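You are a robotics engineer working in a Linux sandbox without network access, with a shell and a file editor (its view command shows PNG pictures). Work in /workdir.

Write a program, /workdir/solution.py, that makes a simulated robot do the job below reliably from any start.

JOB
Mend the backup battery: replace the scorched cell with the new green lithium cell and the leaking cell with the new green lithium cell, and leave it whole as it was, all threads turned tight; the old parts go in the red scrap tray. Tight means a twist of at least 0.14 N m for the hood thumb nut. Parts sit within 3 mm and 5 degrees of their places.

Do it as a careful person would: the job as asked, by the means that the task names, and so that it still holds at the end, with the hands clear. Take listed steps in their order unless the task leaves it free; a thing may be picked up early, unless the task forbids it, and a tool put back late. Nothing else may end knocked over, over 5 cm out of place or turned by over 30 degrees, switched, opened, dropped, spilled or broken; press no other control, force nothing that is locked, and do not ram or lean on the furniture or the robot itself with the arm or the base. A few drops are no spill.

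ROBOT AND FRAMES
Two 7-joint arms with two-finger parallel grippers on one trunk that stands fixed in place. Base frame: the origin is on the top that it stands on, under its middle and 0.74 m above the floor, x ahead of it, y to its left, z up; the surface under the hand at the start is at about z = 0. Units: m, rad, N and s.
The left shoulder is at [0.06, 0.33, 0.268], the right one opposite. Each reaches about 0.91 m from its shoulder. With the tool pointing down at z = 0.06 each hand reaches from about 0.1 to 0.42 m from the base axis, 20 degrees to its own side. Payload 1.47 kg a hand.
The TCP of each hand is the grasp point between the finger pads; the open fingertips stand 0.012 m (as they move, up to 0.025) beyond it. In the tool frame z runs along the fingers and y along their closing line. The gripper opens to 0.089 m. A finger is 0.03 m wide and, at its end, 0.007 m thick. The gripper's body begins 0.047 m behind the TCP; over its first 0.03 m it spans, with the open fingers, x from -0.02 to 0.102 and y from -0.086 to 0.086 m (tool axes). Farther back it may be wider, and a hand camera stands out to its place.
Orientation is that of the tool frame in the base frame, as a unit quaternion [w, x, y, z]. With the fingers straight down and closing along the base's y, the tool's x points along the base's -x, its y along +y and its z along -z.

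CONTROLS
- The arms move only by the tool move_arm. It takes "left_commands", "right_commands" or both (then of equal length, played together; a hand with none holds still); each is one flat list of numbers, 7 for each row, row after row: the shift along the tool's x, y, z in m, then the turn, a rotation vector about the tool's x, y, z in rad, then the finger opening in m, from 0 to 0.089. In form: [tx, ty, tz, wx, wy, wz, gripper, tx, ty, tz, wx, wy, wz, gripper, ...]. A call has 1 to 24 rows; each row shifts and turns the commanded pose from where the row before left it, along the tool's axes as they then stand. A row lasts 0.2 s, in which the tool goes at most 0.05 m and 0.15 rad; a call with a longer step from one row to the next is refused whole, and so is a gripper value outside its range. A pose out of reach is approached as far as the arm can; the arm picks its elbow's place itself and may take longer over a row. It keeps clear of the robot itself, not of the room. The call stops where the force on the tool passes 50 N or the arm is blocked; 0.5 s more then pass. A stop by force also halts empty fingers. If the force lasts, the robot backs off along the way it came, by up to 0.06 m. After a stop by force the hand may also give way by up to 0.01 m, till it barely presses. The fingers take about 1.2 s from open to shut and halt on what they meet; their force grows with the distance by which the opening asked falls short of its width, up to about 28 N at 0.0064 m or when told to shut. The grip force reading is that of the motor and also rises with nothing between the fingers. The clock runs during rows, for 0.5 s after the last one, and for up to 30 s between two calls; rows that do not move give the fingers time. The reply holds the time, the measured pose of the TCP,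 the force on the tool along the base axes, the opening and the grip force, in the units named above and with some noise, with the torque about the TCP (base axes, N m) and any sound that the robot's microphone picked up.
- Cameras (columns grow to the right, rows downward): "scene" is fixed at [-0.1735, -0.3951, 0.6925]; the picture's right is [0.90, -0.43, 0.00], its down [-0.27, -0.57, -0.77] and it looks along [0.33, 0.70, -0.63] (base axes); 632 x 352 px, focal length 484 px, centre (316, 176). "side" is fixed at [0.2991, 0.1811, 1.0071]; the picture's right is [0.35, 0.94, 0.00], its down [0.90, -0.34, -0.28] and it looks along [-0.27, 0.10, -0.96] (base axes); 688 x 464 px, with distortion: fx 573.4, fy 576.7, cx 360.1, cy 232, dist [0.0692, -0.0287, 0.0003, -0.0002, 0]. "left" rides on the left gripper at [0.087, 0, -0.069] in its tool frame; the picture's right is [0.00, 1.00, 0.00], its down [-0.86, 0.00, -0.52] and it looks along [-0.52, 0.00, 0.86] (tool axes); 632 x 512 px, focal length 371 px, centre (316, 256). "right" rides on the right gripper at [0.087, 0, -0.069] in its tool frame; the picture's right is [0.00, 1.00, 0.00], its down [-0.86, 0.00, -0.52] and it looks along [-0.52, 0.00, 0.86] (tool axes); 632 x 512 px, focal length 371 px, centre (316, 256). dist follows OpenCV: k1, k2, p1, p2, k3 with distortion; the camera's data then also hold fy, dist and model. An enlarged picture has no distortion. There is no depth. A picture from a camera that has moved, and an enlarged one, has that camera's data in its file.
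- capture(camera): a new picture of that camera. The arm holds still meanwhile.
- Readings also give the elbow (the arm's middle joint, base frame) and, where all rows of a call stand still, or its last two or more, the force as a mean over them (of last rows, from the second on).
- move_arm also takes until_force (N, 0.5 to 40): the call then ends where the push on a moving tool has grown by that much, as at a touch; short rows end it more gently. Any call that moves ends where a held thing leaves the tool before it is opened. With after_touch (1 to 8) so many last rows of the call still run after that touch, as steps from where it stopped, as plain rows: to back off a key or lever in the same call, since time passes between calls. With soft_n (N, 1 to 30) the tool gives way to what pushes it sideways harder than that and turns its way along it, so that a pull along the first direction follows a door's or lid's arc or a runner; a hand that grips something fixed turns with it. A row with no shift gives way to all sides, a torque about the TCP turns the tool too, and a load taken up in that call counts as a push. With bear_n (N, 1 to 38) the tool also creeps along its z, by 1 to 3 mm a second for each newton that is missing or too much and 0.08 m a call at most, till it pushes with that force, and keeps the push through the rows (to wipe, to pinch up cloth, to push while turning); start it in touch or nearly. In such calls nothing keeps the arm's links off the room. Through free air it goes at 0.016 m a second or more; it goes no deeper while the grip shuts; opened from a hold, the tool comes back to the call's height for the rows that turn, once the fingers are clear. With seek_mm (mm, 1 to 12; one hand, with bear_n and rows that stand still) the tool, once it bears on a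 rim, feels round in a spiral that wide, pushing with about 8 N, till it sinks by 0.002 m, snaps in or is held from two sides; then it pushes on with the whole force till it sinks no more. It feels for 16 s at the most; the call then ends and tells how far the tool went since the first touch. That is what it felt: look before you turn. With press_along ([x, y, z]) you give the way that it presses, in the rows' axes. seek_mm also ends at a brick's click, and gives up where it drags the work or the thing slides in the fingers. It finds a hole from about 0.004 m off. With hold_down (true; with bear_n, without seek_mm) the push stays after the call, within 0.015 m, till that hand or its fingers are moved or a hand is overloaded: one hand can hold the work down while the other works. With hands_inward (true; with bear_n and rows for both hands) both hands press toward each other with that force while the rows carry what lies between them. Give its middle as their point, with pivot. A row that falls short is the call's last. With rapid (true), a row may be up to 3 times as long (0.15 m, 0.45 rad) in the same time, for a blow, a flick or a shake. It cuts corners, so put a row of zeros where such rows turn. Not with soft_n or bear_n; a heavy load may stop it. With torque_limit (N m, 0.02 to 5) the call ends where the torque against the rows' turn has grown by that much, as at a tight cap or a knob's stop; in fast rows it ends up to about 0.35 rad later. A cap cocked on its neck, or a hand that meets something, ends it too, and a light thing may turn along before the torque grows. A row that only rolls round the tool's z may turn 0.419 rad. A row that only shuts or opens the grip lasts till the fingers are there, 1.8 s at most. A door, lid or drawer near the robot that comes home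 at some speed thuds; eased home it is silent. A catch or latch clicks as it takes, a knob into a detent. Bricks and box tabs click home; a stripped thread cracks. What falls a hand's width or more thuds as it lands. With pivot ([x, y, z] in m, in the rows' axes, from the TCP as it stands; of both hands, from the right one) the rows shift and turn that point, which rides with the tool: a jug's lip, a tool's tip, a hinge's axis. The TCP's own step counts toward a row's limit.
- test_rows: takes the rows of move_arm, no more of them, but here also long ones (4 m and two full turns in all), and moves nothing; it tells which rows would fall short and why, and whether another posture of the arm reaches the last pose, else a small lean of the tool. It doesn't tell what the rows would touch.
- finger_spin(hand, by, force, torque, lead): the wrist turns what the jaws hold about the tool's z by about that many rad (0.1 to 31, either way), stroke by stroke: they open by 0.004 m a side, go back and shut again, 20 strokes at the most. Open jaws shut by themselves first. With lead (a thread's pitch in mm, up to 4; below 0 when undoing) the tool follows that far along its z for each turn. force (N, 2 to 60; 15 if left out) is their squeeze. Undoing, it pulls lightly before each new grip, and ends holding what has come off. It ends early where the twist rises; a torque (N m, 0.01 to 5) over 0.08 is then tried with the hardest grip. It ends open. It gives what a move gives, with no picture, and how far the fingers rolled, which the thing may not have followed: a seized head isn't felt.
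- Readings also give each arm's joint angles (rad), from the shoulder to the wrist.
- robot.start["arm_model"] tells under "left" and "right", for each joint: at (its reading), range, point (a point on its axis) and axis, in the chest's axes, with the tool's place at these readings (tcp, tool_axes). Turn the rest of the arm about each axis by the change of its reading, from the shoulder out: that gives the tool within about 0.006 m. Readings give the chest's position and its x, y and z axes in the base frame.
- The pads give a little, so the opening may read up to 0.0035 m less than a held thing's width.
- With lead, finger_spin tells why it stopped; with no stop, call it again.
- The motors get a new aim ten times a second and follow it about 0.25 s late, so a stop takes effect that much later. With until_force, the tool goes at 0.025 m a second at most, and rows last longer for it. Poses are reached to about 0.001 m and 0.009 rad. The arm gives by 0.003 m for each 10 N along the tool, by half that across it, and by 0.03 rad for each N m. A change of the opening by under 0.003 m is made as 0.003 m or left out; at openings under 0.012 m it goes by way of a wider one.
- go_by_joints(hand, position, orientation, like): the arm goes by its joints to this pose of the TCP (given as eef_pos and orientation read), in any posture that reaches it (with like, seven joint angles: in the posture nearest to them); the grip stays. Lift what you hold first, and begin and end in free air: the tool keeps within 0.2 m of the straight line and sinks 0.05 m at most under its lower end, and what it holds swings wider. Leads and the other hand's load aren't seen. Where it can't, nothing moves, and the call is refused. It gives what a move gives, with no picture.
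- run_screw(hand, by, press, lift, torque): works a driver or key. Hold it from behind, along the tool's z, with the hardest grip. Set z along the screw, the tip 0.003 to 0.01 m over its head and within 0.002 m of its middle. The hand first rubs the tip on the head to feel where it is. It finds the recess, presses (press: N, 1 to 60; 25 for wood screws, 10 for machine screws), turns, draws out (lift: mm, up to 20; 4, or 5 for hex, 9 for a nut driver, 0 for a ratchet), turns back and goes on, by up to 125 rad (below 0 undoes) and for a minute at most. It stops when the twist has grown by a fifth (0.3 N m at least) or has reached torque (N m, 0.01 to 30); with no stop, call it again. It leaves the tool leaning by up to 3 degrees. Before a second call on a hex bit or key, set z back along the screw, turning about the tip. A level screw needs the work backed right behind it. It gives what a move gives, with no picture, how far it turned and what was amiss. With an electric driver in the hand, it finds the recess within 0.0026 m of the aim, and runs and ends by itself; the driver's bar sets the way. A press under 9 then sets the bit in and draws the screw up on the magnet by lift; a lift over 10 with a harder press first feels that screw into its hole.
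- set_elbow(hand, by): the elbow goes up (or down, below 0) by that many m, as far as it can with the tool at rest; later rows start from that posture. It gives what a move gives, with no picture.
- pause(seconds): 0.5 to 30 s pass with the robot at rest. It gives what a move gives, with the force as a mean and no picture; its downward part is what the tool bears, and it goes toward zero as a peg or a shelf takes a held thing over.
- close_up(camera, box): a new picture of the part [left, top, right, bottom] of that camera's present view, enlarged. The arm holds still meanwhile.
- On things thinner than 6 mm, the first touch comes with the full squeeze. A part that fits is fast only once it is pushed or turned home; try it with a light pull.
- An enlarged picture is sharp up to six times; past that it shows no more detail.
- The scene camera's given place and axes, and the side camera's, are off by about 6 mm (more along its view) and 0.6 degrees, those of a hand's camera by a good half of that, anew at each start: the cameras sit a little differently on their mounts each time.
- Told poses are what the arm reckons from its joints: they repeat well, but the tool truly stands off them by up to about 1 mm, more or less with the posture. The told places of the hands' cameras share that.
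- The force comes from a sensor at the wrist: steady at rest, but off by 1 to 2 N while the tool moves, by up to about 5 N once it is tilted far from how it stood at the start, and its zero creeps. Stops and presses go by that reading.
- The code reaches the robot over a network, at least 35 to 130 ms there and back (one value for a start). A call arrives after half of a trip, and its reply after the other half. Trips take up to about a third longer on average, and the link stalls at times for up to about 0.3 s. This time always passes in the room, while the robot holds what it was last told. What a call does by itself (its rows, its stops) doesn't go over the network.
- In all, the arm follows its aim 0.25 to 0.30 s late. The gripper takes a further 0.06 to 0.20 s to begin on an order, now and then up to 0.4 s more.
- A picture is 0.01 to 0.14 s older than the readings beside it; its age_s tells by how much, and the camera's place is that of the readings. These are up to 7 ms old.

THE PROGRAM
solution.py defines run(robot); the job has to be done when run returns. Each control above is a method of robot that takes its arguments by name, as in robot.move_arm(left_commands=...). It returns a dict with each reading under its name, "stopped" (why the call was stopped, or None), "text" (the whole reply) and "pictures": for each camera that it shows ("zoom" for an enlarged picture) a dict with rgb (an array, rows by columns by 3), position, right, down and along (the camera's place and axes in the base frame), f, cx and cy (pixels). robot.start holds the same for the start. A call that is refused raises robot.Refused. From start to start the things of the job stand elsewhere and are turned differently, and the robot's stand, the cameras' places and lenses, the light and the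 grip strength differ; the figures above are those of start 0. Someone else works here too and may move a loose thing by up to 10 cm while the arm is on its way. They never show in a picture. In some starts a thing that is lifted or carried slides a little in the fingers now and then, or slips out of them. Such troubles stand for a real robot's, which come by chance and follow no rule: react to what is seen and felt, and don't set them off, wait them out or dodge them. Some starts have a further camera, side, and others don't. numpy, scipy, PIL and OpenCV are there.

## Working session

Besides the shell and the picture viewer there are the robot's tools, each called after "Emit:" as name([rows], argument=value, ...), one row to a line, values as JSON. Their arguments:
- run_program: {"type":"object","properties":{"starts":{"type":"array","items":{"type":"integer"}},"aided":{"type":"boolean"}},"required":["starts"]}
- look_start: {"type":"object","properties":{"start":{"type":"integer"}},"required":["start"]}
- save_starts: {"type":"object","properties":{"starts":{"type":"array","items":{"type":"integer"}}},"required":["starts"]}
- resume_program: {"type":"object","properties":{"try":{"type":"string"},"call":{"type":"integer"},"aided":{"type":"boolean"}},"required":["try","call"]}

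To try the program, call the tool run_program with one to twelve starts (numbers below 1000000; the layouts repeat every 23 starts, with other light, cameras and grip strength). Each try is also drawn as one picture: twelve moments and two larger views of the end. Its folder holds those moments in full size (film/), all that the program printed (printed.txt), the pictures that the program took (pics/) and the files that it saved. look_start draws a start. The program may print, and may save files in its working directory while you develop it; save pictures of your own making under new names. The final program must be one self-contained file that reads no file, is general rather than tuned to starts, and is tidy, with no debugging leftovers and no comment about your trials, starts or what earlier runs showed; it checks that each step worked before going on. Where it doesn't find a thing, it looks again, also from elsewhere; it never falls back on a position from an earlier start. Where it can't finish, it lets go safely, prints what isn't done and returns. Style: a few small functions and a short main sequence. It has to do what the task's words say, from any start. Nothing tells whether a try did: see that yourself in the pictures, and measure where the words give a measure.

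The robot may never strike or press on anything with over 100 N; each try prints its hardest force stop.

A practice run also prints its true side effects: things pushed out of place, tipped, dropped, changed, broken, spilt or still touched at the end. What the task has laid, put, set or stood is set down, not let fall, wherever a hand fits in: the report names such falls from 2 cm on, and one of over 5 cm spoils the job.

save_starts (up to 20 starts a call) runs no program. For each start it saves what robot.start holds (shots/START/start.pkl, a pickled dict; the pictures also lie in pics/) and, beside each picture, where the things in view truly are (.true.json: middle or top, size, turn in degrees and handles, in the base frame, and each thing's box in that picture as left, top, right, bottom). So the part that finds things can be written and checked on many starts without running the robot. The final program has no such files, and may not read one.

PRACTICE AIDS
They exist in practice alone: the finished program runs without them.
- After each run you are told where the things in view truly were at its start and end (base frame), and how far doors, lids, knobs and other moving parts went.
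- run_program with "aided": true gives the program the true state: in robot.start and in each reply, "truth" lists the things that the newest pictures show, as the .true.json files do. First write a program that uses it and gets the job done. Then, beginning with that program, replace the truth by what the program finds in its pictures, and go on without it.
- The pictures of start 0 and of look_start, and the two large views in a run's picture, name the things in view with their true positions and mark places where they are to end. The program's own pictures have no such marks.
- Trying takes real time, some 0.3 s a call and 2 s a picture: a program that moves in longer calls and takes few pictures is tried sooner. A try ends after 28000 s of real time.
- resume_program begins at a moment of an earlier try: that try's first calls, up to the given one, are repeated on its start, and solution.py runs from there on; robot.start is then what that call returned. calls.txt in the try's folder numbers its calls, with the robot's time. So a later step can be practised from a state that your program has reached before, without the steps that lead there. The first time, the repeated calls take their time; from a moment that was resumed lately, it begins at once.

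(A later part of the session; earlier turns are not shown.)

```bash
cd /workdir && cat src/a_motion.py src/b_vision.py
```

```text
import contextlib
import functools
import itertools

import cv2
import numpy as np
from scipy.ndimage import maximum_filter1d
from scipy.optimize import least_squares
from scipy.spatial import ConvexHull
from scipy.spatial.transform import Rotation

SHOULDER, MAST = np.array([0.06, 0.33]), np.zeros(2)
ROOMY = 0.20
WIDE, HIGH, MOST_ROLL = 0.089, 0.34, 2.65
DOWN = np.diag([-1.0, 1.0, -1.0, 1.0])
inv, norm = np.linalg.inv, np.linalg.norm


class Trouble(Exception):
    """A step did not work."""


class OutOfReach(Trouble):
    """The hand cannot get at a part."""


def shift(x=0.0, y=0.0, z=0.0):
    pose = np.eye(4)
    pose[:3, 3] = x, y, z
    return pose


def turn(x=0.0, y=0.0, z=0.0):
    pose = np.eye(4)
    pose[:3, :3] = Rotation.from_rotvec([x, y, z]).as_matrix()
    return pose


def from_step(step):
    return shift(*step[:3]) @ turn(*step[3:6])


def to_step(pose):
    return np.r_[pose[:3, 3], Rotation.from_matrix(pose[:3, :3]).as_rotvec()]


def apply(pose, points):
    return points @ pose[:3, :3].T + pose[:3, 3]


def yaw_of(pose):
    return np.arctan2(-pose[..., 0, 1], pose[..., 1, 1])


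def tool_pose(position, yaw, tilt=0.0):
    """Fingers down, camera looking along yaw; a positive tilt lowers the camera's side."""
    return shift(*position) @ turn(z=yaw) @ turn(y=-tilt) @ DOWN


def bearing(point):
    return np.arctan2(point[..., 1] - SHOULDER[1], point[..., 0] - SHOULDER[0])


def radius(point, centre=SHOULDER):
    return norm(point[..., :2] - centre, axis=-1)


def outward(pose, distance):
    """The pose moved away from the arm's column."""
    return shift(*(pose[:2, 3] - SHOULDER) * max(0, distance) / radius(pose[:3, 3])) @ pose


def wrist(pose):
    return pose[..., :3, 3] - 0.3 * pose[..., :3, 2]


def wrist_roll(pose):
    """The hand's yaw against the arm's bearing; the wrist cannot pass through zero."""
    return (bearing(wrist(pose)) - yaw_of(pose)) % (2 * np.pi)


def awkwardness(pose):
    """How far the wrist is rolled from its middle; far more where it comes too near the arm's column."""
    too_near = radius(wrist(pose)) < 0.12 + 0.18 * norm(pose[..., :2, 2], axis=-1)
    return abs(wrist_roll(pose) - np.pi) + 10 * too_near


def spins(pose, count):
    return [pose @ turn(z=2 * np.pi * k / count) for k in range(count)]


def route(start, goal, height):
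    """Poses up to that height, round the mast and the arm's column, and down to the goal."""
    def keep_off(point, ends, room):
        for centre in (MAST, SHOULDER):
            least = min(room, *(radius(np.array(ends), centre) + 3 * length * np.array([t, 1 - t])))
            point = centre + (point - centre) * max(1, least / radius(point, centre))
        return point

    wrists, tips = [wrist(start)[:2], wrist(goal)[:2]], [start[:2, 3], goal[:2, 3]]
    leans = [turn(z=-yaw_of(pose)) @ shift(*-pose[:3, 3]) @ pose for pose in (start, goal)]
    lean, length = to_step(inv(leans[0]) @ leans[1]), norm(wrists[1] - wrists[0])
    count = int(max(length / 0.05, abs(wrist_roll(goal) - wrist_roll(start)) / 0.5, norm(lean) / 0.3)) + 1
    poses = []
    for t in np.linspace(0, 1, count + 1):
        point = keep_off((1 - t) * wrists[0] + t * wrists[1], wrists, ROOMY)
        yaw = bearing(point) - (1 - t) * wrist_roll(start) - t * wrist_roll(goal)
        attitude = turn(z=yaw) @ leans[0] @ from_step(t * lean)
        poses.append(shift(*keep_off(point - wrist(attitude)[:2], tips, 0.16), height) @ attitude)
    return poses + [goal]


class Arm:
    """Moves one arm to absolute poses and keeps track of its commanded pose."""

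    def __init__(self, robot, side):
        self.robot, self.side, self.reply = robot, side, robot.start
        self.aim, self.opening = self.pose(), WIDE

    def read(self, name):
        return np.array(self.reply[f"{self.side}_{name}"])

    def pose(self):
        w, x, y, z = self.read("orientation")
        return from_step(np.r_[self.read("eef_pos"), Rotation.from_quat([x, y, z, w]).as_rotvec()])

    def commands(self, steps):
        return {f"{self.side}_commands": [float(v) for step in steps for v in (*step, self.opening)]}

    def send(self, steps, trust=0.0, **limits):
        """Plays rows; returns why they stopped, or None."""
        for first in range(0, len(steps), 24):
            self.reply = self.robot.move_arm(**self.commands(steps[first:first + 24]), **limits)
            for step in steps[first:first + 24]:
                self.aim = self.aim @ from_step(step)
            miss = to_step(inv(self.aim) @ self.pose())
            if self.reply["stopped"] or norm(miss[:3]) > 0.006:
                self.aim = self.pose()
                return self.reply["stopped"] or "out of reach"
            self.aim = self.aim @ from_step(trust * miss)
        return None

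    def move(self, poses, pace=0.045, trust=0.4, **limits):
        steps, here = [], self.aim
        for pose in poses:
            whole = to_step(inv(here) @ pose)
            count = int(max(norm(whole[:3]) / pace, norm(whole[3:]) / 0.14)) + 1
            back = turn(*-whole[3:] / count)[:3, :3]
            steps += [np.r_[np.linalg.matrix_power(back, k) @ whole[:3], whole[3:]] / count for k in range(count)]
            here = pose
        return self.send(steps, trust, **limits)

    def reaches(self, poses):
        steps = [to_step(inv(a) @ b) for a, b in zip([self.aim] + poses, poses)]
        return "every row is in reach" in self.robot.test_rows(**self.commands(steps))["text"]

    def fingers(self, opening):
        self.opening = opening
        self.send([np.zeros(6)])
        return float(self.read("gripper_width"))

    def straighten(self):
        """Brings the elbow back up over the line from the shoulder to the hand."""
        if abs(np.sin(self.read("joint angles")[2])) > 0.5:
            self.reply = self.robot.set_elbow(hand=self.side, by=0.3)

    def take_posture(self, pose, joints):
        """Goes to the pose in the posture nearest to these angles, if there is a way; needs free air round the hand."""
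        x, y, z, w = Rotation.from_matrix(pose[:3, :3]).as_quat().tolist()
        with contextlib.suppress(self.robot.Refused):
            self.reply = self.robot.go_by_joints(hand=self.side, position=pose[:3, 3].tolist(), orientation=[w, x, y, z],
                                                 like=list(map(float, joints)))
            self.aim = self.pose()

    def twisted(self):
        joints = self.read("joint angles")
        return abs(joints[0]) > 2 or abs(joints[2]) > 1.2 or abs(joints[4]) > 2 or joints[5] < 0

    def unfold(self):
        """Goes up, away from the shoulder, and turns a wound-up wrist or a twisted shoulder back."""
        for height, room in ((0.17, 0), (HIGH, 0.18)):
            self.move([outward(shift(z=max(0, height - self.aim[2, 3])) @ self.aim, room - radius(self.aim[:3, 3]))])
        wound, rest = self.read("joint angles")[6], tool_pose((0.25, 0.45, 0.38), np.pi)
        if abs(wound) > 2.2:
            self.move([self.aim @ turn(z=0.4 * wound)])
        if self.twisted():
            self.move(route(self.aim, rest, 0.38))
            self.take_posture(rest, [-0.56, -0.8, 0, 2.3, 0, 1.6, -0.56])

    def swing_aside(self):
        """Leans the elbow to the side on which the folded arm can pass its own column."""
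        joints = self.read("joint angles")
        if joints[2] > -0.1:
            self.take_posture(self.aim, joints + (joints[2] + 0.3) * np.array([0.7, 0, -1, 0, -1, 0, 0.7]))

    def felt(self):
        """Mean force and torque at rest."""
        self.send([np.zeros(6)] * 2)
        return np.r_[self.read("contact_force"), self.read("ft_torque")]


# Colour classes: least and greatest log(red/green), log(green/blue) and log brightness.
COLOURS = {
    "wood": ((0.11, 0.245, -2.0), (0.23, 0.415, 2.0)),
    "grey": ((-0.08, -0.04, -0.45), (0.10, 0.20, 2.0)),
    "dark": ((-0.20, -0.15, -5.0), (0.20, 0.22, -0.4)),
    "black": ((-0.3, -0.3, -5.0), (0.5, 0.7, -0.35)),
    "green": ((-2.0, 0.18, -3.0), (-0.12, 1.0, 2.0)),
    "red": ((0.45, -0.25, -3.0), (2.5, 0.35, 2.0)),
    "brass": ((0.05, 0.55, -3.0), (0.75, 2.0, 2.0)),
    "blue": ((-2.5, -2.0, -3.0), (-0.09, 0.11, 2.0)),
    "not wood": ((0.07, 0.19, -5.0), (0.28, 0.48, 2.0)),
}
WOOD = np.array([0.17, 0.33, 0.0], np.float32)
BINS, UP = 8, (0, 0, 1)
rng = np.random.default_rng(0)


def marks_at(points, tangents, normals, colour=None, bulge=0.0):
    """Rows of place, direction, facing, outline offset and picture layer (-1 for an edge)."""
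    layer = BINS + list(COLOURS).index(colour) if colour else -1
    return np.hstack([*np.broadcast_arrays(points, tangents, normals), np.full((len(points), 2), (bulge, layer))])


def circle(size, z=0.0, colour=None, wall=False, count=24):
    angles = np.arange(count) * 2 * np.pi / count
    out = np.c_[np.cos(angles), np.sin(angles), 0 * angles]
    return marks_at(out * size + (0, 0, z), np.cross(UP, out), out if wall else UP, colour)


def line(a, b, colour=None, bulge=0.0, count=12):
    return marks_at(np.linspace(a, b, count + 2)[1:-1], np.subtract(b, a), UP, colour, bulge)


def rectangle(length, width, z=0.0, colour=None):
    corners = np.array([(1, 1, 2), (1, -1, 2), (-1, -1, 2), (-1, 1, 2)]) * (length, width, z) / 2
    return np.vstack([line(a, b, colour, count=int(6 + 70 * norm(a - b))) for a, b in zip(corners, np.roll(corners, 1, 0))])


def walls(size, top, bottom, colour=None):
    return np.vstack([line((0, 0, top), (0, 0, bottom), colour, bulge, 8) for bulge in (size, -size)])


def bands(size, heights, colour=None, count=12):
    return np.vstack([circle(size, z, colour, True, count) for z in heights])


def moved(marks, *offset):
    return marks + np.r_[offset, np.zeros(8)]


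def beneath(*marks):
    return np.vstack(marks) * np.where(np.arange(11) == 8, -1, 1)


def pair(marks, spacing):
    return np.vstack([moved(marks, x, 0, 0) for x in (-spacing, spacing)])


def box(low, high, step=0.006):
    """Points on the faces of a box."""
    axes = [np.linspace(a, b, int(abs(b - a) / step) + 2) for a, b in zip(low, high)]
    points = np.stack(np.meshgrid(*axes), -1).reshape(-1, 3)
    return points[(np.isclose(points, low) | np.isclose(points, high)).any(1)]


def finger_reach(opening):
    return np.interp(opening, [0.02, 0.04, 0.055, 0.07, WIDE], [0.0253, 0.0243, 0.0221, 0.0189, 0.0125])


def finger_boxes(opening):
    tip = finger_reach(opening)
    return [box((-0.015, side * (opening / 2 + inner), tip - back), (0.015, side * (opening / 2 + outer), tip - front))
            for side in (-1, 1)
            for inner, outer, front, back in ((0, 0.007, 0, 0.022), (0, 0.013, 0.022, 0.06), (0.005, 0.042, 0.045, 0.075))]


@functools.cache
def hand_points(opening):
    """Points on the fingers, their knuckles, the gripper's body, the camera and the wrist."""
    knuckles = 0.052 + 0.38 * opening
    return np.vstack([*finger_boxes(opening), box((-0.02, -knuckles, -0.077), (0.02, knuckles, -0.04)),
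                      box((-0.02, -0.055, -0.077), (0.04, 0.055, -0.047)), box((0.04, -0.023, -0.105), (0.118, 0.023, -0.052)),
                      box((-0.06, -0.048, -0.33), (0.048, 0.048, -0.077), 0.015)])


@functools.cache
def hand_corners(opening):
    return hand_points(opening)[ConvexHull(hand_points(opening)).vertices]


def chroma(rgb):
    light = np.log(cv2.GaussianBlur(rgb.astype(np.float32), (0, 0), 1.0) + 6)
    return cv2.transform(light, np.array([(1, -1, 0), (0, 1, -1), (0, 1, 0)], np.float32))


def edge_layers(rgb):
    """How clearly an edge of each direction runs through each pixel, from 0 to 1."""
    smooth = cv2.GaussianBlur(rgb.astype(np.float32), (0, 0), 0.9)
    gx, gy = (cv2.Sobel(smooth, -1, *order) / 8 for order in ((1, 0), (0, 1)))
    xx, xy, yy = (cv2.transform(a * b, np.ones((1, 3))) for a, b in ((gx, gx), (gx, gy), (gy, gy)))
    nearby = cv2.blur(cv2.dilate(xx + yy, np.ones((5, 5))), (5, 5)) + (1.5 + 0.025 * smooth[..., 1]) ** 2
    angles = np.arange(BINS, dtype=np.float32) * np.float32(2 * np.pi / BINS)
    layers = [np.maximum((xx - yy) * np.cos(a) + 2 * xy * np.sin(a), 0) / nearby for a in angles]
    return [0.8 * layer + 0.6 * cv2.GaussianBlur(layer, (0, 0), 3) for layer in layers]


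class View:
    """A picture of the hand's camera, as layers of edges and colours; these are 0 only where the view is blocked."""
    mount, calibrated, FULL = np.eye(4), False, 180

    def __init__(self, picture, wood, hidden=()):
        self.told = shift(*picture["position"])
        self.told[:3, :3] = np.c_[picture["right"], picture["down"], picture["along"]]
        self.focal, self.centre = float(picture["f"]), np.float32([picture["cx"], picture["cy"]]) - 0.5
        self.rgb, self.cast = picture["rgb"], wood - WOOD
        colour = chroma(self.rgb) - self.cast
        masks = {name: cv2.inRange(colour, *limits) / np.float32(255) for name, limits in COLOURS.items()}
        masks["brass"][self.rgb[..., 0] > 250] = 1
        masks = [cv2.blur(1 - mask if name.startswith("not") else mask, (3, 3)) for name, mask in masks.items()]
        self.layers = np.array([np.uint8(1.5 + View.FULL * layer) for layer in edge_layers(self.rgb) + masks])
        blind = np.pad(np.zeros(np.subtract(colour.shape[:2], 4), np.uint8), 2, constant_values=1)
        for points in hidden:
            cv2.fillConvexPoly(blind, cv2.convexHull(self.project(points).astype(np.int32)), 1)
        self.layers[:, cv2.dilate(blind, np.ones((5, 5))) > 0] = 0

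    def shows(self, colour):
        return np.uint8(self.layers[BINS + list(COLOURS).index(colour)] > View.FULL / 2)

    def pixels(self, x, y, z):
        scale = self.focal / np.maximum(z, 0.005)
        return x * scale + self.centre[0], y * scale + self.centre[1]

    def project(self, points):
        return np.stack(self.pixels(*np.moveaxis(apply(inv(self.told @ View.mount), points), -1, 0)), -1)

    def sample(self, points):
        """The colours at these points; NaN where the view is blocked."""
        colour = np.where(self.layers[0, ..., None], chroma(self.rgb) - self.cast, np.nan)
        pixels = np.float32(self.project(points)[None])
        return cv2.remap(colour, pixels, None, cv2.INTER_LINEAR, borderMode=cv2.BORDER_REPLICATE)[0]

    def match(self, marks, poses):
        """How well each mark shows at each pose, and how much it counts there."""
        seen, marks = np.float32(inv(self.told @ View.mount) @ poses)[:, :3].swapaxes(0, 1), np.float32(marks.T)
        point, tangent, normal = (seen[..., :3] @ marks[i:i + 3] for i in (0, 3, 6))
        point += seen[..., 3:]
        across = point[[1, 2, 0]] * tangent[[2, 0, 1]] - point[[2, 0, 1]] * tangent[[1, 2, 0]]
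        height, width = self.layers.shape[1:]
        column, row = self.pixels(*point + across * (marks[9] / norm(across, axis=0)))
        direction = np.int32(np.arctan2(across[1], across[0]) * (BINS / np.pi) + BINS + 0.5) % BINS
        row = row.clip(0, height - 1) + height * np.where(marks[10] < 0, np.float32(direction), marks[10])
        value = cv2.remap(self.layers.reshape(-1, width), column.clip(0, width - 1), row, cv2.INTER_LINEAR)
        facing = (-3 * (normal * point).sum(0) / norm(point, axis=0)).clip(np.float32(marks[9] != 0), 1)
        return (np.float32(value) - 1) / View.FULL, facing * (value > 0)


def wood_colour(pictures):
    """The colour of the bare bench, which tells the camera's colour cast."""
    views, ground = [View(picture, WOOD, hidden) for picture, hidden in pictures], box((0.1, -0.3, 0), (0.4, 0.55, 0), 0.01)
    rough = np.nanmedian(np.vstack([view.sample(ground) for view in views]), 0)
    pixels = np.vstack([chroma(view.rgb)[::4, ::4].reshape(-1, 3) for view in views])
    return np.median(pixels[(abs(pixels - rough)[:, :2] < 0.13).all(1)], 0)


def score(marks, views, poses):
    """Geometric mean of how well the edges and each of the colours show, for each pose."""
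    layers = np.unique(marks[:, 10])
    groups = np.float32(marks[:, 10:] == layers)
    shown, counted = 0, 0.04 * len(views) * groups.sum(0)
    for view in views:
        value, weight = view.match(marks, poses)
        shown, counted = shown + (value * weight) @ groups, counted + weight @ groups
    shares = np.where(layers < 0, 1, groups.sum(0) / max(1, (marks[:, 10] >= 0).sum()))
    return np.exp(np.log(0.03 + shown / counted) @ shares / shares.sum())


def novelty(marks, views, earlier, poses):
    """The score, less what the same marks scored in earlier views, if there are any."""
    return score(marks, views, poses) - (score(marks, earlier, poses) if earlier else 0)


def best_of(marks, views, poses, count, earlier=()):
    scores = np.concatenate([novelty(marks, views, earlier, poses[i:i + 200]) for i in range(0, len(poses), 200)])
    return np.argsort(-scores)[:count]


def fit(marks, views, guess, spread, tries=600):
    """The best pose within the spread (shifts and turns in the guess's axes) and its score."""
    def poses(steps):
        result = np.tile(np.eye(4), (len(steps), 1, 1))
        result[:, :3, 3], result[:, :3, :3] = steps[:, :3], Rotation.from_rotvec(steps[:, 3:]).as_matrix()
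        return guess @ result

    spread = np.array(spread)
    steps = rng.uniform(-1, 1, (tries, 6)) * rng.uniform(0, 1, (tries, 1)) ** 0.5 * spread
    steps[0] = 0
    steps = steps[best_of(marks, views, poses(steps), 40)]
    scores = score(marks, views, poses(steps))
    for _ in range(150):
        a, b, leader = steps[rng.permutation(40)], steps[rng.permutation(40)], np.argsort(-scores)[rng.integers(8, size=40)]
        trial = (steps + rng.uniform(0.3, 1, (40, 1)) * (steps[leader] - steps) + 0.6 * (a - b)).clip(-spread, spread)
        fresh = score(marks, views, poses(trial))
        steps[fresh > scores], scores = trial[fresh > scores], np.maximum(fresh, scores)
        if np.ptp(scores) < 0.001:
            break
    return poses(steps)[scores.argmax()], scores.max()


def calibrate(views, nuts):
    """Finds how the camera sits on its mount, from two nuts seen in many views; returns the pose of the battery under them."""
    values = np.r_[np.zeros(6), np.ravel(nuts)]
    for reach in (0.014, 0.004):
        View.mount, sights = from_step(values), []
        for view, i in itertools.product(views, (6, 9)):
            pose, quality = fit(NUT, [view], shift(*values[i:i + 3]), [reach] * 3 + [0] * 3, 2500)
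            if quality > 0.55:
                sights.append((view, i, view.project(pose[:3, 3])))

        def misses(trial):
            View.mount = from_step(trial)
            pixels = [view.project(trial[i:i + 3]) - pixel for view, i, pixel in sights]
            return np.r_[np.ravel(pixels) / 0.4, trial[:6] / 0.006, (trial[8::3] - NUT_TOP) / 0.0006]

        values = least_squares(misses, values, x_scale=0.001, loss="soft_l1").x
    if len(sights) < 8 or np.percentile(abs(misses(values)), 80) > 2.5:
        raise Trouble("the views of the battery do not agree")
    View.calibrated = True
    note("calibrated", len(sights), values[:6] * 1000, np.percentile(abs(misses(values)), [50, 80, 100]), norm(values[6:8] - values[9:11]))
    first, second = values[6:8], values[9:11]
    return shift(*(first + second) / 2) @ turn(z=np.arctan2(*(second - first)[::-1]))
```

```bash
cd /workdir && cat src/c_room.py
```

```text
# The parts, each in its own frame: origin in the middle of its top, x along its length.
STUD, NUT_TOP, SOCKETS, PITCH, THREAD = 0.074, 0.107, (-0.045, -0.015, 0.015, 0.045), 0.0008, 0.005
NUT = np.vstack([circle(0.0109, count=32), circle(0.0024, count=32), circle(0.007, colour="brass", count=12),
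                 bands(0.0109, [0, -0.009], count=24), bands(0.0105, [-0.0045], "brass"), walls(0.0109, 0, -0.009),
                 beneath(circle(0.0109, -0.009, count=32), circle(0.0058, -0.013, count=12), circle(0.0024, -0.013, count=32),
                         circle(0.0085, -0.009, "brass", count=12))])
HOOD = np.vstack([rectangle(0.176, 0.052), pair(circle(0.003, count=10), STUD), rectangle(0.168, 0.044, colour="grey"),
                  beneath(rectangle(0.176, 0.052, -0.023), pair(circle(0.003, -0.002, count=10), STUD),
                          rectangle(0.14, 0.02, -0.002, "grey"))])
BOARD = np.vstack([rectangle(0.168, 0.038), pair(circle(0.005, 0.0144, count=16), STUD),
                   rectangle(0.16, 0.032, colour="red"), circle(0.006, 0.012, "dark", count=8),
                   beneath(rectangle(0.168, 0.038, -0.0016), rectangle(0.16, 0.032, -0.0016, "red"),
                           *(pair(circle(0.004, -0.002, count=12), x) for x in SOCKETS[2:]))])
CELL_TOP = np.vstack([circle(0.0072, -0.0006), circle(0.0036, count=12)])
CELL = np.vstack([CELL_TOP, walls(0.0092, -0.001, -0.065), bands(0.0092, [-0.0008, -0.065])])
PLUS_END = np.vstack([bands(0.0092, [-0.003, -0.0085]), bands(0.0092, [-0.0018], "green"), bands(0.0092, [-0.0058], "black")])
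NEW_CELL = np.vstack([CELL, PLUS_END, bands(0.0092, [-0.012, -0.028, -0.044, -0.061], "green")])
OLD_CELL = np.vstack([CELL, circle(0.0082, -0.0008, "green", count=12), bands(0.0092, [-0.053, -0.061], "green"),
                      bands(0.0092, [-0.005, -0.02, -0.04], "not wood")])
BASE = np.vstack([rectangle(0.176, 0.064, 0.008), rectangle(0.168, 0.058, 0.008, "dark")])
STUDS = pair(np.vstack([walls(0.0025, NUT_TOP, 0.095), circle(0.0023, NUT_TOP, count=10)]), STUD)
TRAY = np.vstack([rectangle(0.11, 0.13), rectangle(0.09, 0.11, -0.01, "red")])
HOLDER = np.vstack([rectangle(0.1, 0.06, -0.014), pair(circle(0.0125, count=16), 0.024), rectangle(0.09, 0.03, -0.014, "dark")])


def block(length, width, bottom, top=0.0):
    return box((-length / 2, -width / 2, bottom), (length / 2, width / 2, top), 0.004)


# kind: marks, body, height of the grip, width between the fingers, depth to which it is threaded on or in
KINDS = {
    "nut": (NUT, [block(0.02, 0.02, -0.013)], 0.0005, 0.022, 0.008),
    "hood": (HOOD, [block(0.176, 0.052, -0.023)], -0.009, 0.052, 0.016),
    "board": (BOARD, [block(0.168, 0.038, -0.003), block(0.16, 0.02, 0, 0.015)], 0.0135, 0.022, 0.031),
    "new cell": (NEW_CELL, [block(0.016, 0.016, -0.065)], -0.011, 0.0184, 0.017),
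    "old cell": (OLD_CELL, [block(0.016, 0.016, -0.065)], -0.011, 0.0184, 0.017),
    "battery": (BASE, [block(0.176, 0.064, 0, 0.008), block(0.12, 0.028, 0, 0.027), STUDS[:, :3]], 0.085, 0.052, 0),
    "tray": (TRAY, [block(0.11, 0.13, -0.026, -0.022), TRAY[TRAY[:, 10] < 0, :3]], 0, 0, 0),
    "holder": (HOLDER, [block(0.1, 0.06, -0.02, -0.014), block(0.072, 0.024, -0.02)], 0, 0, 0),
}


class Part:
    """A thing of the job. Its seat is its pose in the battery, if it has one."""

    def __init__(self, kind, seat=None):
        self.kind, self.seat, self.mounted, self.lost = kind, seat, seat is not None, False
        self.pose = self.last = None
        self.marks, body, self.hold, self.width, self.entry = KINDS[kind]
        self.body = np.vstack(body)
        self.low, self.high = self.body.min(0), self.body.max(0)
        self.shape = kind.split()[-1]
        self.round, self.cell = self.shape in ("nut", "cell"), self.shape == "cell"
        self.centre, self.upright = (self.low + self.high) / 2, shift(z=-self.low[2])
        self.flipped = shift(z=self.high[2]) @ turn(y=np.pi)
        self.lying = shift(-self.centre[2], 0, self.width / 2) @ turn(y=np.pi / 2)
        self.rests = [self.upright] + {"cell": [shift(z=0.071), self.lying, self.lying], "nut": [self.lying, self.flipped],
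                                       "hood": [self.flipped], "board": [self.flipped]}.get(self.shape, [])

    def lose(self):
        self.pose, self.last, self.lost = None, self.pose, True

    def fallen(self):
        return self.lost and self.entry > 0 and not self.mounted

    def middle(self, pose):
        return apply(pose, self.centre)

    def span(self, grip):
        """The width between the fingers in this grip: a part may also be held by its ends, its edges or a spacer."""
        size = self.high - self.low
        if abs(grip[1, 2]) > 0.7:
            return size[2]
        if grip[2, 2] > 0 and not self.round:
            return size[1]
        return 0.01 if self.kind == "board" and abs(inv(grip)[0, 3]) > 0.05 else self.width

    def tool_at(self, pose, grip):
        """The tool's pose with the part held there, raised a little if the hand would touch the bench."""
        tool = pose @ inv(grip)
        lowest = (tool[..., 2, :3] @ hand_corners(self.span(grip)).T).min(-1) + tool[..., 2, 3]
        tool[..., 2, 3] += np.clip(0.002 - lowest, 0, 0.017)
        return tool

    def covers(self, points, margin=0.0):
        inside = apply(inv(self.pose), points)
        return ((inside > self.low - margin) & (inside < self.high + margin)).all(-1)

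    def spread(self, pose, sideways, upward, turning):
        """The search range in the part's own axes, for a part that rests on something level."""
        level = abs(pose[2, :3])
        return np.r_[sideways + level * (upward - sideways), level * turning * (not self.round or level[2] < 0.5)]

    def tumbled(self, views, pose):
        """A part that fell may lie at a slant or the other way up; takes such a pose where it fits clearly better."""
        def refit(guess, spread):
            found, quality = fit(marks, views, guess, spread, 2000)
            note("   tumbled?", quality, found[:3, 2], apply(found, marks[:, :3])[:, 2].min() * 1000)
            return found, quality + 20 * min(0, apply(found, marks[:, :3])[:, 2].min() + 0.001)

        marks, slant = moved(self.marks, *-self.centre), 1.6 if self.shape == "nut" else 0.5
        pose, best = pose @ shift(*self.centre), -1
        for flip in (0,) if self.cell else (0, np.pi):
            level = refit(pose @ turn(x=flip), self.spread(pose, 0.006, 0.014, 0.1))
            for (other, quality), gain in ((level, 0), (refit(level[0], (0.006, 0.006, 0.006, slant, slant, 0.1)), 0.04)):
                if quality > best + gain + 0.008 * flip:
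                    pose, best = other, quality
        return pose @ shift(*-self.centre), best


def grow(image, size):
    return cv2.dilate(image, cv2.getStructuringElement(cv2.MORPH_ELLIPSE, (2 * round(size) + 1,) * 2))


class Room:
    """Heights over the bench: space is free wherever a camera has seen bare wood through it, or low blue cloth."""
    CORNER, STEP, SHAPE, TALL = np.array([-0.1, -0.5]), 0.004, (190, 310), 0.3
    GRID = np.stack(np.indices(SHAPE), -1) * STEP + CORNER

    def __init__(self, views):
        self.heights, self.soft = np.full(self.SHAPE, self.TALL, np.float32), np.zeros(self.SHAPE, bool)
        for view in views:
            ground = cv2.morphologyEx(np.dstack([view.shows("wood"), view.shows("blue")]), cv2.MORPH_OPEN, np.ones((5, 5)))
            for z in np.arange(0, min(self.TALL, view.told[2, 3] - 0.05), 0.008):
                pixels = view.project(np.dstack([self.GRID, np.full(self.SHAPE, z)])).astype(np.float32)
                wood, cloth = np.moveaxis(cv2.remap(ground, pixels, None, cv2.INTER_NEAREST) > 0, 2, 0)
                self.heights[(wood | cloth & (z > 0.045)) & (self.heights > z)] = z
                self.soft |= cloth & (0 < z < 0.02)
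        self.heights = cv2.morphologyEx(self.heights, cv2.MORPH_CLOSE, np.ones((3, 3)))
        column = radius(self.GRID) < 0.085
        self.heights[column] = np.minimum(self.heights[column], 0.012)
        self.heights[-4:] = self.heights[radius(self.GRID, MAST) < 0.03] = 1.0

    def cells(self, points):
        index = np.round((points[..., :2] - self.CORNER) / self.STEP).astype(int).clip(0, np.subtract(self.SHAPE, 1))
        return index[..., 0], index[..., 1]

    def stamp(self, points, heights):
        np.maximum.at(heights, self.cells(points), points[:, 2])
        return heights

    def footprint(self, points, margin):
        return grow(self.stamp(points + (0, 0, 1), 0 * self.heights), margin / self.STEP) > 0

    def agreement(self, points, known, least):
        """Near 1 where these points fill a bump of the map that has bare wood or known parts round it."""
        around = self.footprint(points, 0.012) & ~self.footprint(points, 0.004)
        bare = (self.heights == 0) | self.footprint(known, 0.008)
        return (grow(self.heights, 2)[self.cells(points)] > 0).mean() * (least + (1 - least) * bare[around].mean())

    def search(self, part, marks, views, earlier, possible):
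        """Likely poses of a part that rests on the bench, or on something if it was lost; best first."""
        places = self.GRID[(self.heights > 0) & (self.heights < 0.2) & (radius(self.GRID) < 0.62)]
        poses = np.tile(np.eye(4), (100000 if part.lost else 50000, 1, 1))
        poses[:, :3, :3] = Rotation.from_rotvec(np.outer(rng.uniform(0, 2 * np.pi, len(poses)), UP)).as_matrix()
        poses[:, :2, 3] = rng.choice(places, len(poses)) + rng.uniform(-0.002, 0.002, (len(poses), 2))
        poses[50000:, 2, 3] = rng.uniform(0, self.heights[self.cells(poses[50000:, :3, 3])])
        poses = poses @ rng.choice(part.rests, len(poses))
        poses, colours = poses[possible(part, poses)], marks[marks[:, 10] >= 0]
        poses = poses[best_of(colours[::len(colours) // 24], views, poses, 4000, earlier)]
        seeds = []
        for pose in poses[best_of(marks, views, poses, 1000, earlier)]:
            if len(seeds) < 10 and all(norm(pose[:3, 3] - seed[:3, 3]) > 0.015 for seed in seeds):
                seeds.append(pose)
        return seeds


class Bench:
    """What is known of the things on the bench."""

    def __init__(self):
        self.battery, self.tray, self.holder = Part("battery"), Part("tray"), Part("holder")
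        self.nuts = [Part("nut", shift(x, 0, NUT_TOP)) for x in (-STUD, STUD)]
        self.hood, self.board = Part("hood", shift(z=0.094)), Part("board", shift(z=0.0766))
        self.cells = [Part("old cell", shift(x, 0, 0.075)) for x in SOCKETS]
        self.spares = [Part("new cell"), Part("new cell")]
        self.parts = [self.battery, self.tray, self.holder, self.hood, self.board, *self.nuts, *self.spares, *self.cells]
        self.room = self.home = self.first_views = None

    def others(self, part):
        """The parts of known place, without this one and what is mounted on it."""
        return [other for other in self.parts
                if other.pose is not None and other is not part and not (other.mounted and part is self.battery)]

    def bodies(self, without):
        return np.vstack([np.zeros((1, 3)), *(apply(part.pose, part.body) for part in self.others(without))])

    def heights(self, without, margin=0.0):
        return grow(self.room.stamp(self.bodies(without), self.room.heights.copy()), margin / Room.STEP)

    def marks(self, part):
        if part is not self.battery:
            return part.marks
        nuts = [nut for nut in self.nuts if nut.mounted]
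        covers = [cover for cover in (self.hood, self.board) if cover.mounted][:1]
        cells = [cell for cell in self.cells + self.spares if cell.mounted and not covers]
        return np.vstack([BASE, *[STUDS] * (2 - len(nuts)), *(moved(top.marks, *top.seat[:3, 3]) for top in nuts + covers),
                          *(moved(CELL_TOP, *cell.seat[:3, 3]) for cell in cells)])

    def update(self, part, pose):
        part.pose = pose
        for other in self.parts:
            if other.mounted and part is self.battery:
                other.pose = pose @ other.seat

    def overlap(self, points, poses, margin, without):
        """How far the points would have to rise to be clear, at each of these poses."""
        heights, placed = self.heights(without, margin), (apply(pose, points) for pose in poses)
        return np.array([(heights[self.room.cells(there)] - there[:, 2]).max() for there in placed])

    def free_poses(self, part, rest, grip):
        """Poses of a held part on the bare bench, the near, roomy and handy ones first."""
        if not -0.35 > (rest @ inv(grip))[2, 2] or abs((rest @ inv(grip))[2, 1]) > 0.1:
            return []
        bare = self.heights(part) == 0
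        for lying in (other for other in self.others(part) if other.pose[2, 2] < 0.7):
            bare &= ~self.room.footprint(apply(lying.pose, lying.body), 0.03)
        clear = cv2.distanceTransform(np.uint8(bare), cv2.DIST_L2, 3) * Room.STEP
        spots = Room.GRID[::3, ::3][(clear[::3, ::3] > 0.03) & (abs(radius(Room.GRID[::3, ::3]) - 0.33) < 0.13)]
        poses = np.array([shift(*spot) @ frame @ rest for frame in spins(turn(z=yaw_of(part.pose)), 16) for spot in spots])
        outline = box(part.low, part.high, 0.02) @ poses[:, :3, :3].swapaxes(1, 2) + poses[:, None, :3, 3]
        room = clear[self.room.cells(outline)].min(1)
        roll = awkwardness(poses @ inv(grip))
        cost = (norm(poses[:, :2, 3] - part.pose[:2, 3], axis=1) - 5 * np.minimum(room, 0.04) + 0.03 * roll
                + 2 * np.maximum(abs(radius(poses[:, :3, 3]) - 0.31) - 0.07, 0))
        return [poses[i] for i in np.argsort(cost) if room[i] > 0.012 and roll[i] < MOST_ROLL]

    def confirm(self, part, views, least, reach=0.008):
        """Refines a part's pose; tells whether it is still about where it was."""
        spread = part.spread(part.pose, reach, 0.002 if len(views) > 1 else 0.0005, 12 * reach)
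        pose, quality = fit(self.marks(part), views, part.pose, spread)
        if quality < 0.65 and part in (self.hood, self.board) and not part.mounted:
            slid = fit(part.marks, views, pose, spread * (13, 0.5, 1, 0.3, 0.3, 0.3), 2000)
            pose, quality = slid if slid[1] > quality + 0.05 else (pose, quality)
        part.lost |= bool(0.3 < quality < 0.5 and part.entry and not part.cell and not part.mounted)
        if len(views) > 1 and part.fallen():
            pose, quality = part.tumbled(views, pose)
        if part.kind == "new cell" and pose[2, 2] < 0.5 and len(views) > 1:
            other = pose @ shift(z=-0.0325) @ turn(x=np.pi) @ shift(z=0.0325)
            other = fit(part.marks, views, other, part.spread(other, 0.012, 0.002, 0.1))[0]
            here, there = score(PLUS_END, views, np.array([pose, other]))
            note("polarity", here, there)
            pose = other if there > max(here, 0.3) else pose
        note("confirm", part.kind, quality, (pose - part.pose)[:3, 3] * 1000, pose[:3, 3], np.degrees(yaw_of(pose)))
        if not part.round and not part.mounted and radius(pose[:3, 3], part.pose[:2, 3]) > 0.003:
            least += 0.17
        if quality > least:
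            self.update(part, pose)
        return quality > least

    def possible(self, part, poses):
        """Which of these poses keep the part's core out of the other parts; a fallen part may lie in or on the wider ones."""
        core = part.centre + np.outer((-0.022, 0, 0.022) if part.cell else 0, UP)
        core = core @ poses[:, :3, :3].swapaxes(1, 2) + poses[:, None, :3, 3]
        inside = np.zeros(core.shape[:2], bool)
        for other in self.others(part):
            if other.round or not (other is self.holder or part.fallen()):
                inside |= other.covers(core, 0.003 + 0.004 * part.lost + 0.009 * (other.kind == part.kind == "nut"))
            elif other is self.battery and part.cell:
                floor = self.room.stamp(apply(other.pose, other.body), 0 * self.room.heights)
                inside |= core[..., 2] < floor[self.room.cells(core)] + 0.004
        return ~inside.any(1)

    def find(self, part, views, earlier, least):
        """Searches the bench for a part; with earlier views, only among what has changed since."""
        def merit(pose):
            agreement = self.room.agreement(apply(pose, part.body), known, 1 if earlier else 0.1 + 0.3 * part.lost)
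            return novelty(marks, views, earlier, pose[None])[0] * agreement * self.possible(part, pose[None])[0]

        marks, reach, known = self.marks(part), 0.01 if part.round else 0.016, self.bodies(part)
        leaning = np.array([0, 0, 0.008, 0.3, 0.2, 0]) * (part.fallen() and not part.round)
        poses = [fit(marks, views, seed, np.maximum(part.spread(seed, reach, 0.003, 0.3), leaning), 300)[0]
                 for seed in self.room.search(part, marks, views, earlier, self.possible)]
        pose = max(poses, key=merit, default=None)
        note("find", part.kind, *["(%.0f %.0f %.0f up%.1f: %.2f)" % (*part.middle(p) * 1000, p[2, 2], merit(p)) for p in sorted(poses, key=merit)[::-1]])
        if poses and merit(pose) > least:
            reverse = part.last is not None and pose[:3, 0] @ part.last[:3, 0] < 0
            self.update(part, pose @ turn(z=np.pi * reverse))
            self.confirm(part, views, 0.28)

    def check(self, part, views):
        """Refines the pose of a part from close views; it has to be where it is expected."""
        if not views or (part.mounted and not self.confirm(self.battery, views, 0.25)):
            raise Trouble("the battery is not where it was")
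        if not self.confirm(part, views, 0.25 if part is self.battery else 0.33):
            part.mounted = False
            raise Trouble(f"the {part.kind} is not where it should be")

    def seated(self, part):
        return part.mounted and norm((part.pose - self.battery.pose @ part.seat)[:3, 3]) < 0.003

    def check_seat(self, part, views):
        """Looks whether a part that seems loose sits on the battery after all."""
        seat = self.battery.pose @ part.seat
        pose, quality = fit(part.marks, views, seat, part.spread(seat, 0.006, 0.006, 0.05))
        note("in seat?", part.kind, quality, (pose - seat)[:3, 3] * 1000)
        if quality > 0.4:
            part.pose, part.mounted = pose, True

    def take_stock(self, views, parts):
        """Maps the bench anew and finds those of the parts that are loose."""
        self.room = Room(views)
        for part in parts:
            if part.seat is not None and not part.mounted and self.battery.pose is not None:
                self.check_seat(part, views)
        loose = [part for part in parts if not part.mounted]
        for part in loose:
            if part.pose is not None and not self.confirm(part, views, 0.42 if part.fallen() else 0.33):
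                part.lose()
        for part in loose:
            for earlier, least in [(self.first_views, 0.17)] * part.lost + [((), 0.28 + 0.05 * part.lost)]:
                if part.pose is None:
                    self.find(part, views, earlier, least)
            if self.battery.pose is None:
                raise Trouble("the battery is not to be seen")
        for part in filter(Part.fallen, self.others(None)):
            near = self.room.soft & self.room.footprint(apply(part.pose, part.body), 0.04)
            self.room.heights[near] = np.minimum(self.room.heights[near], 0.001)
        self.room.heights[self.room.footprint(self.bodies(None), 0.012)] = 0
        self.first_views = self.first_views or views[:10]
```

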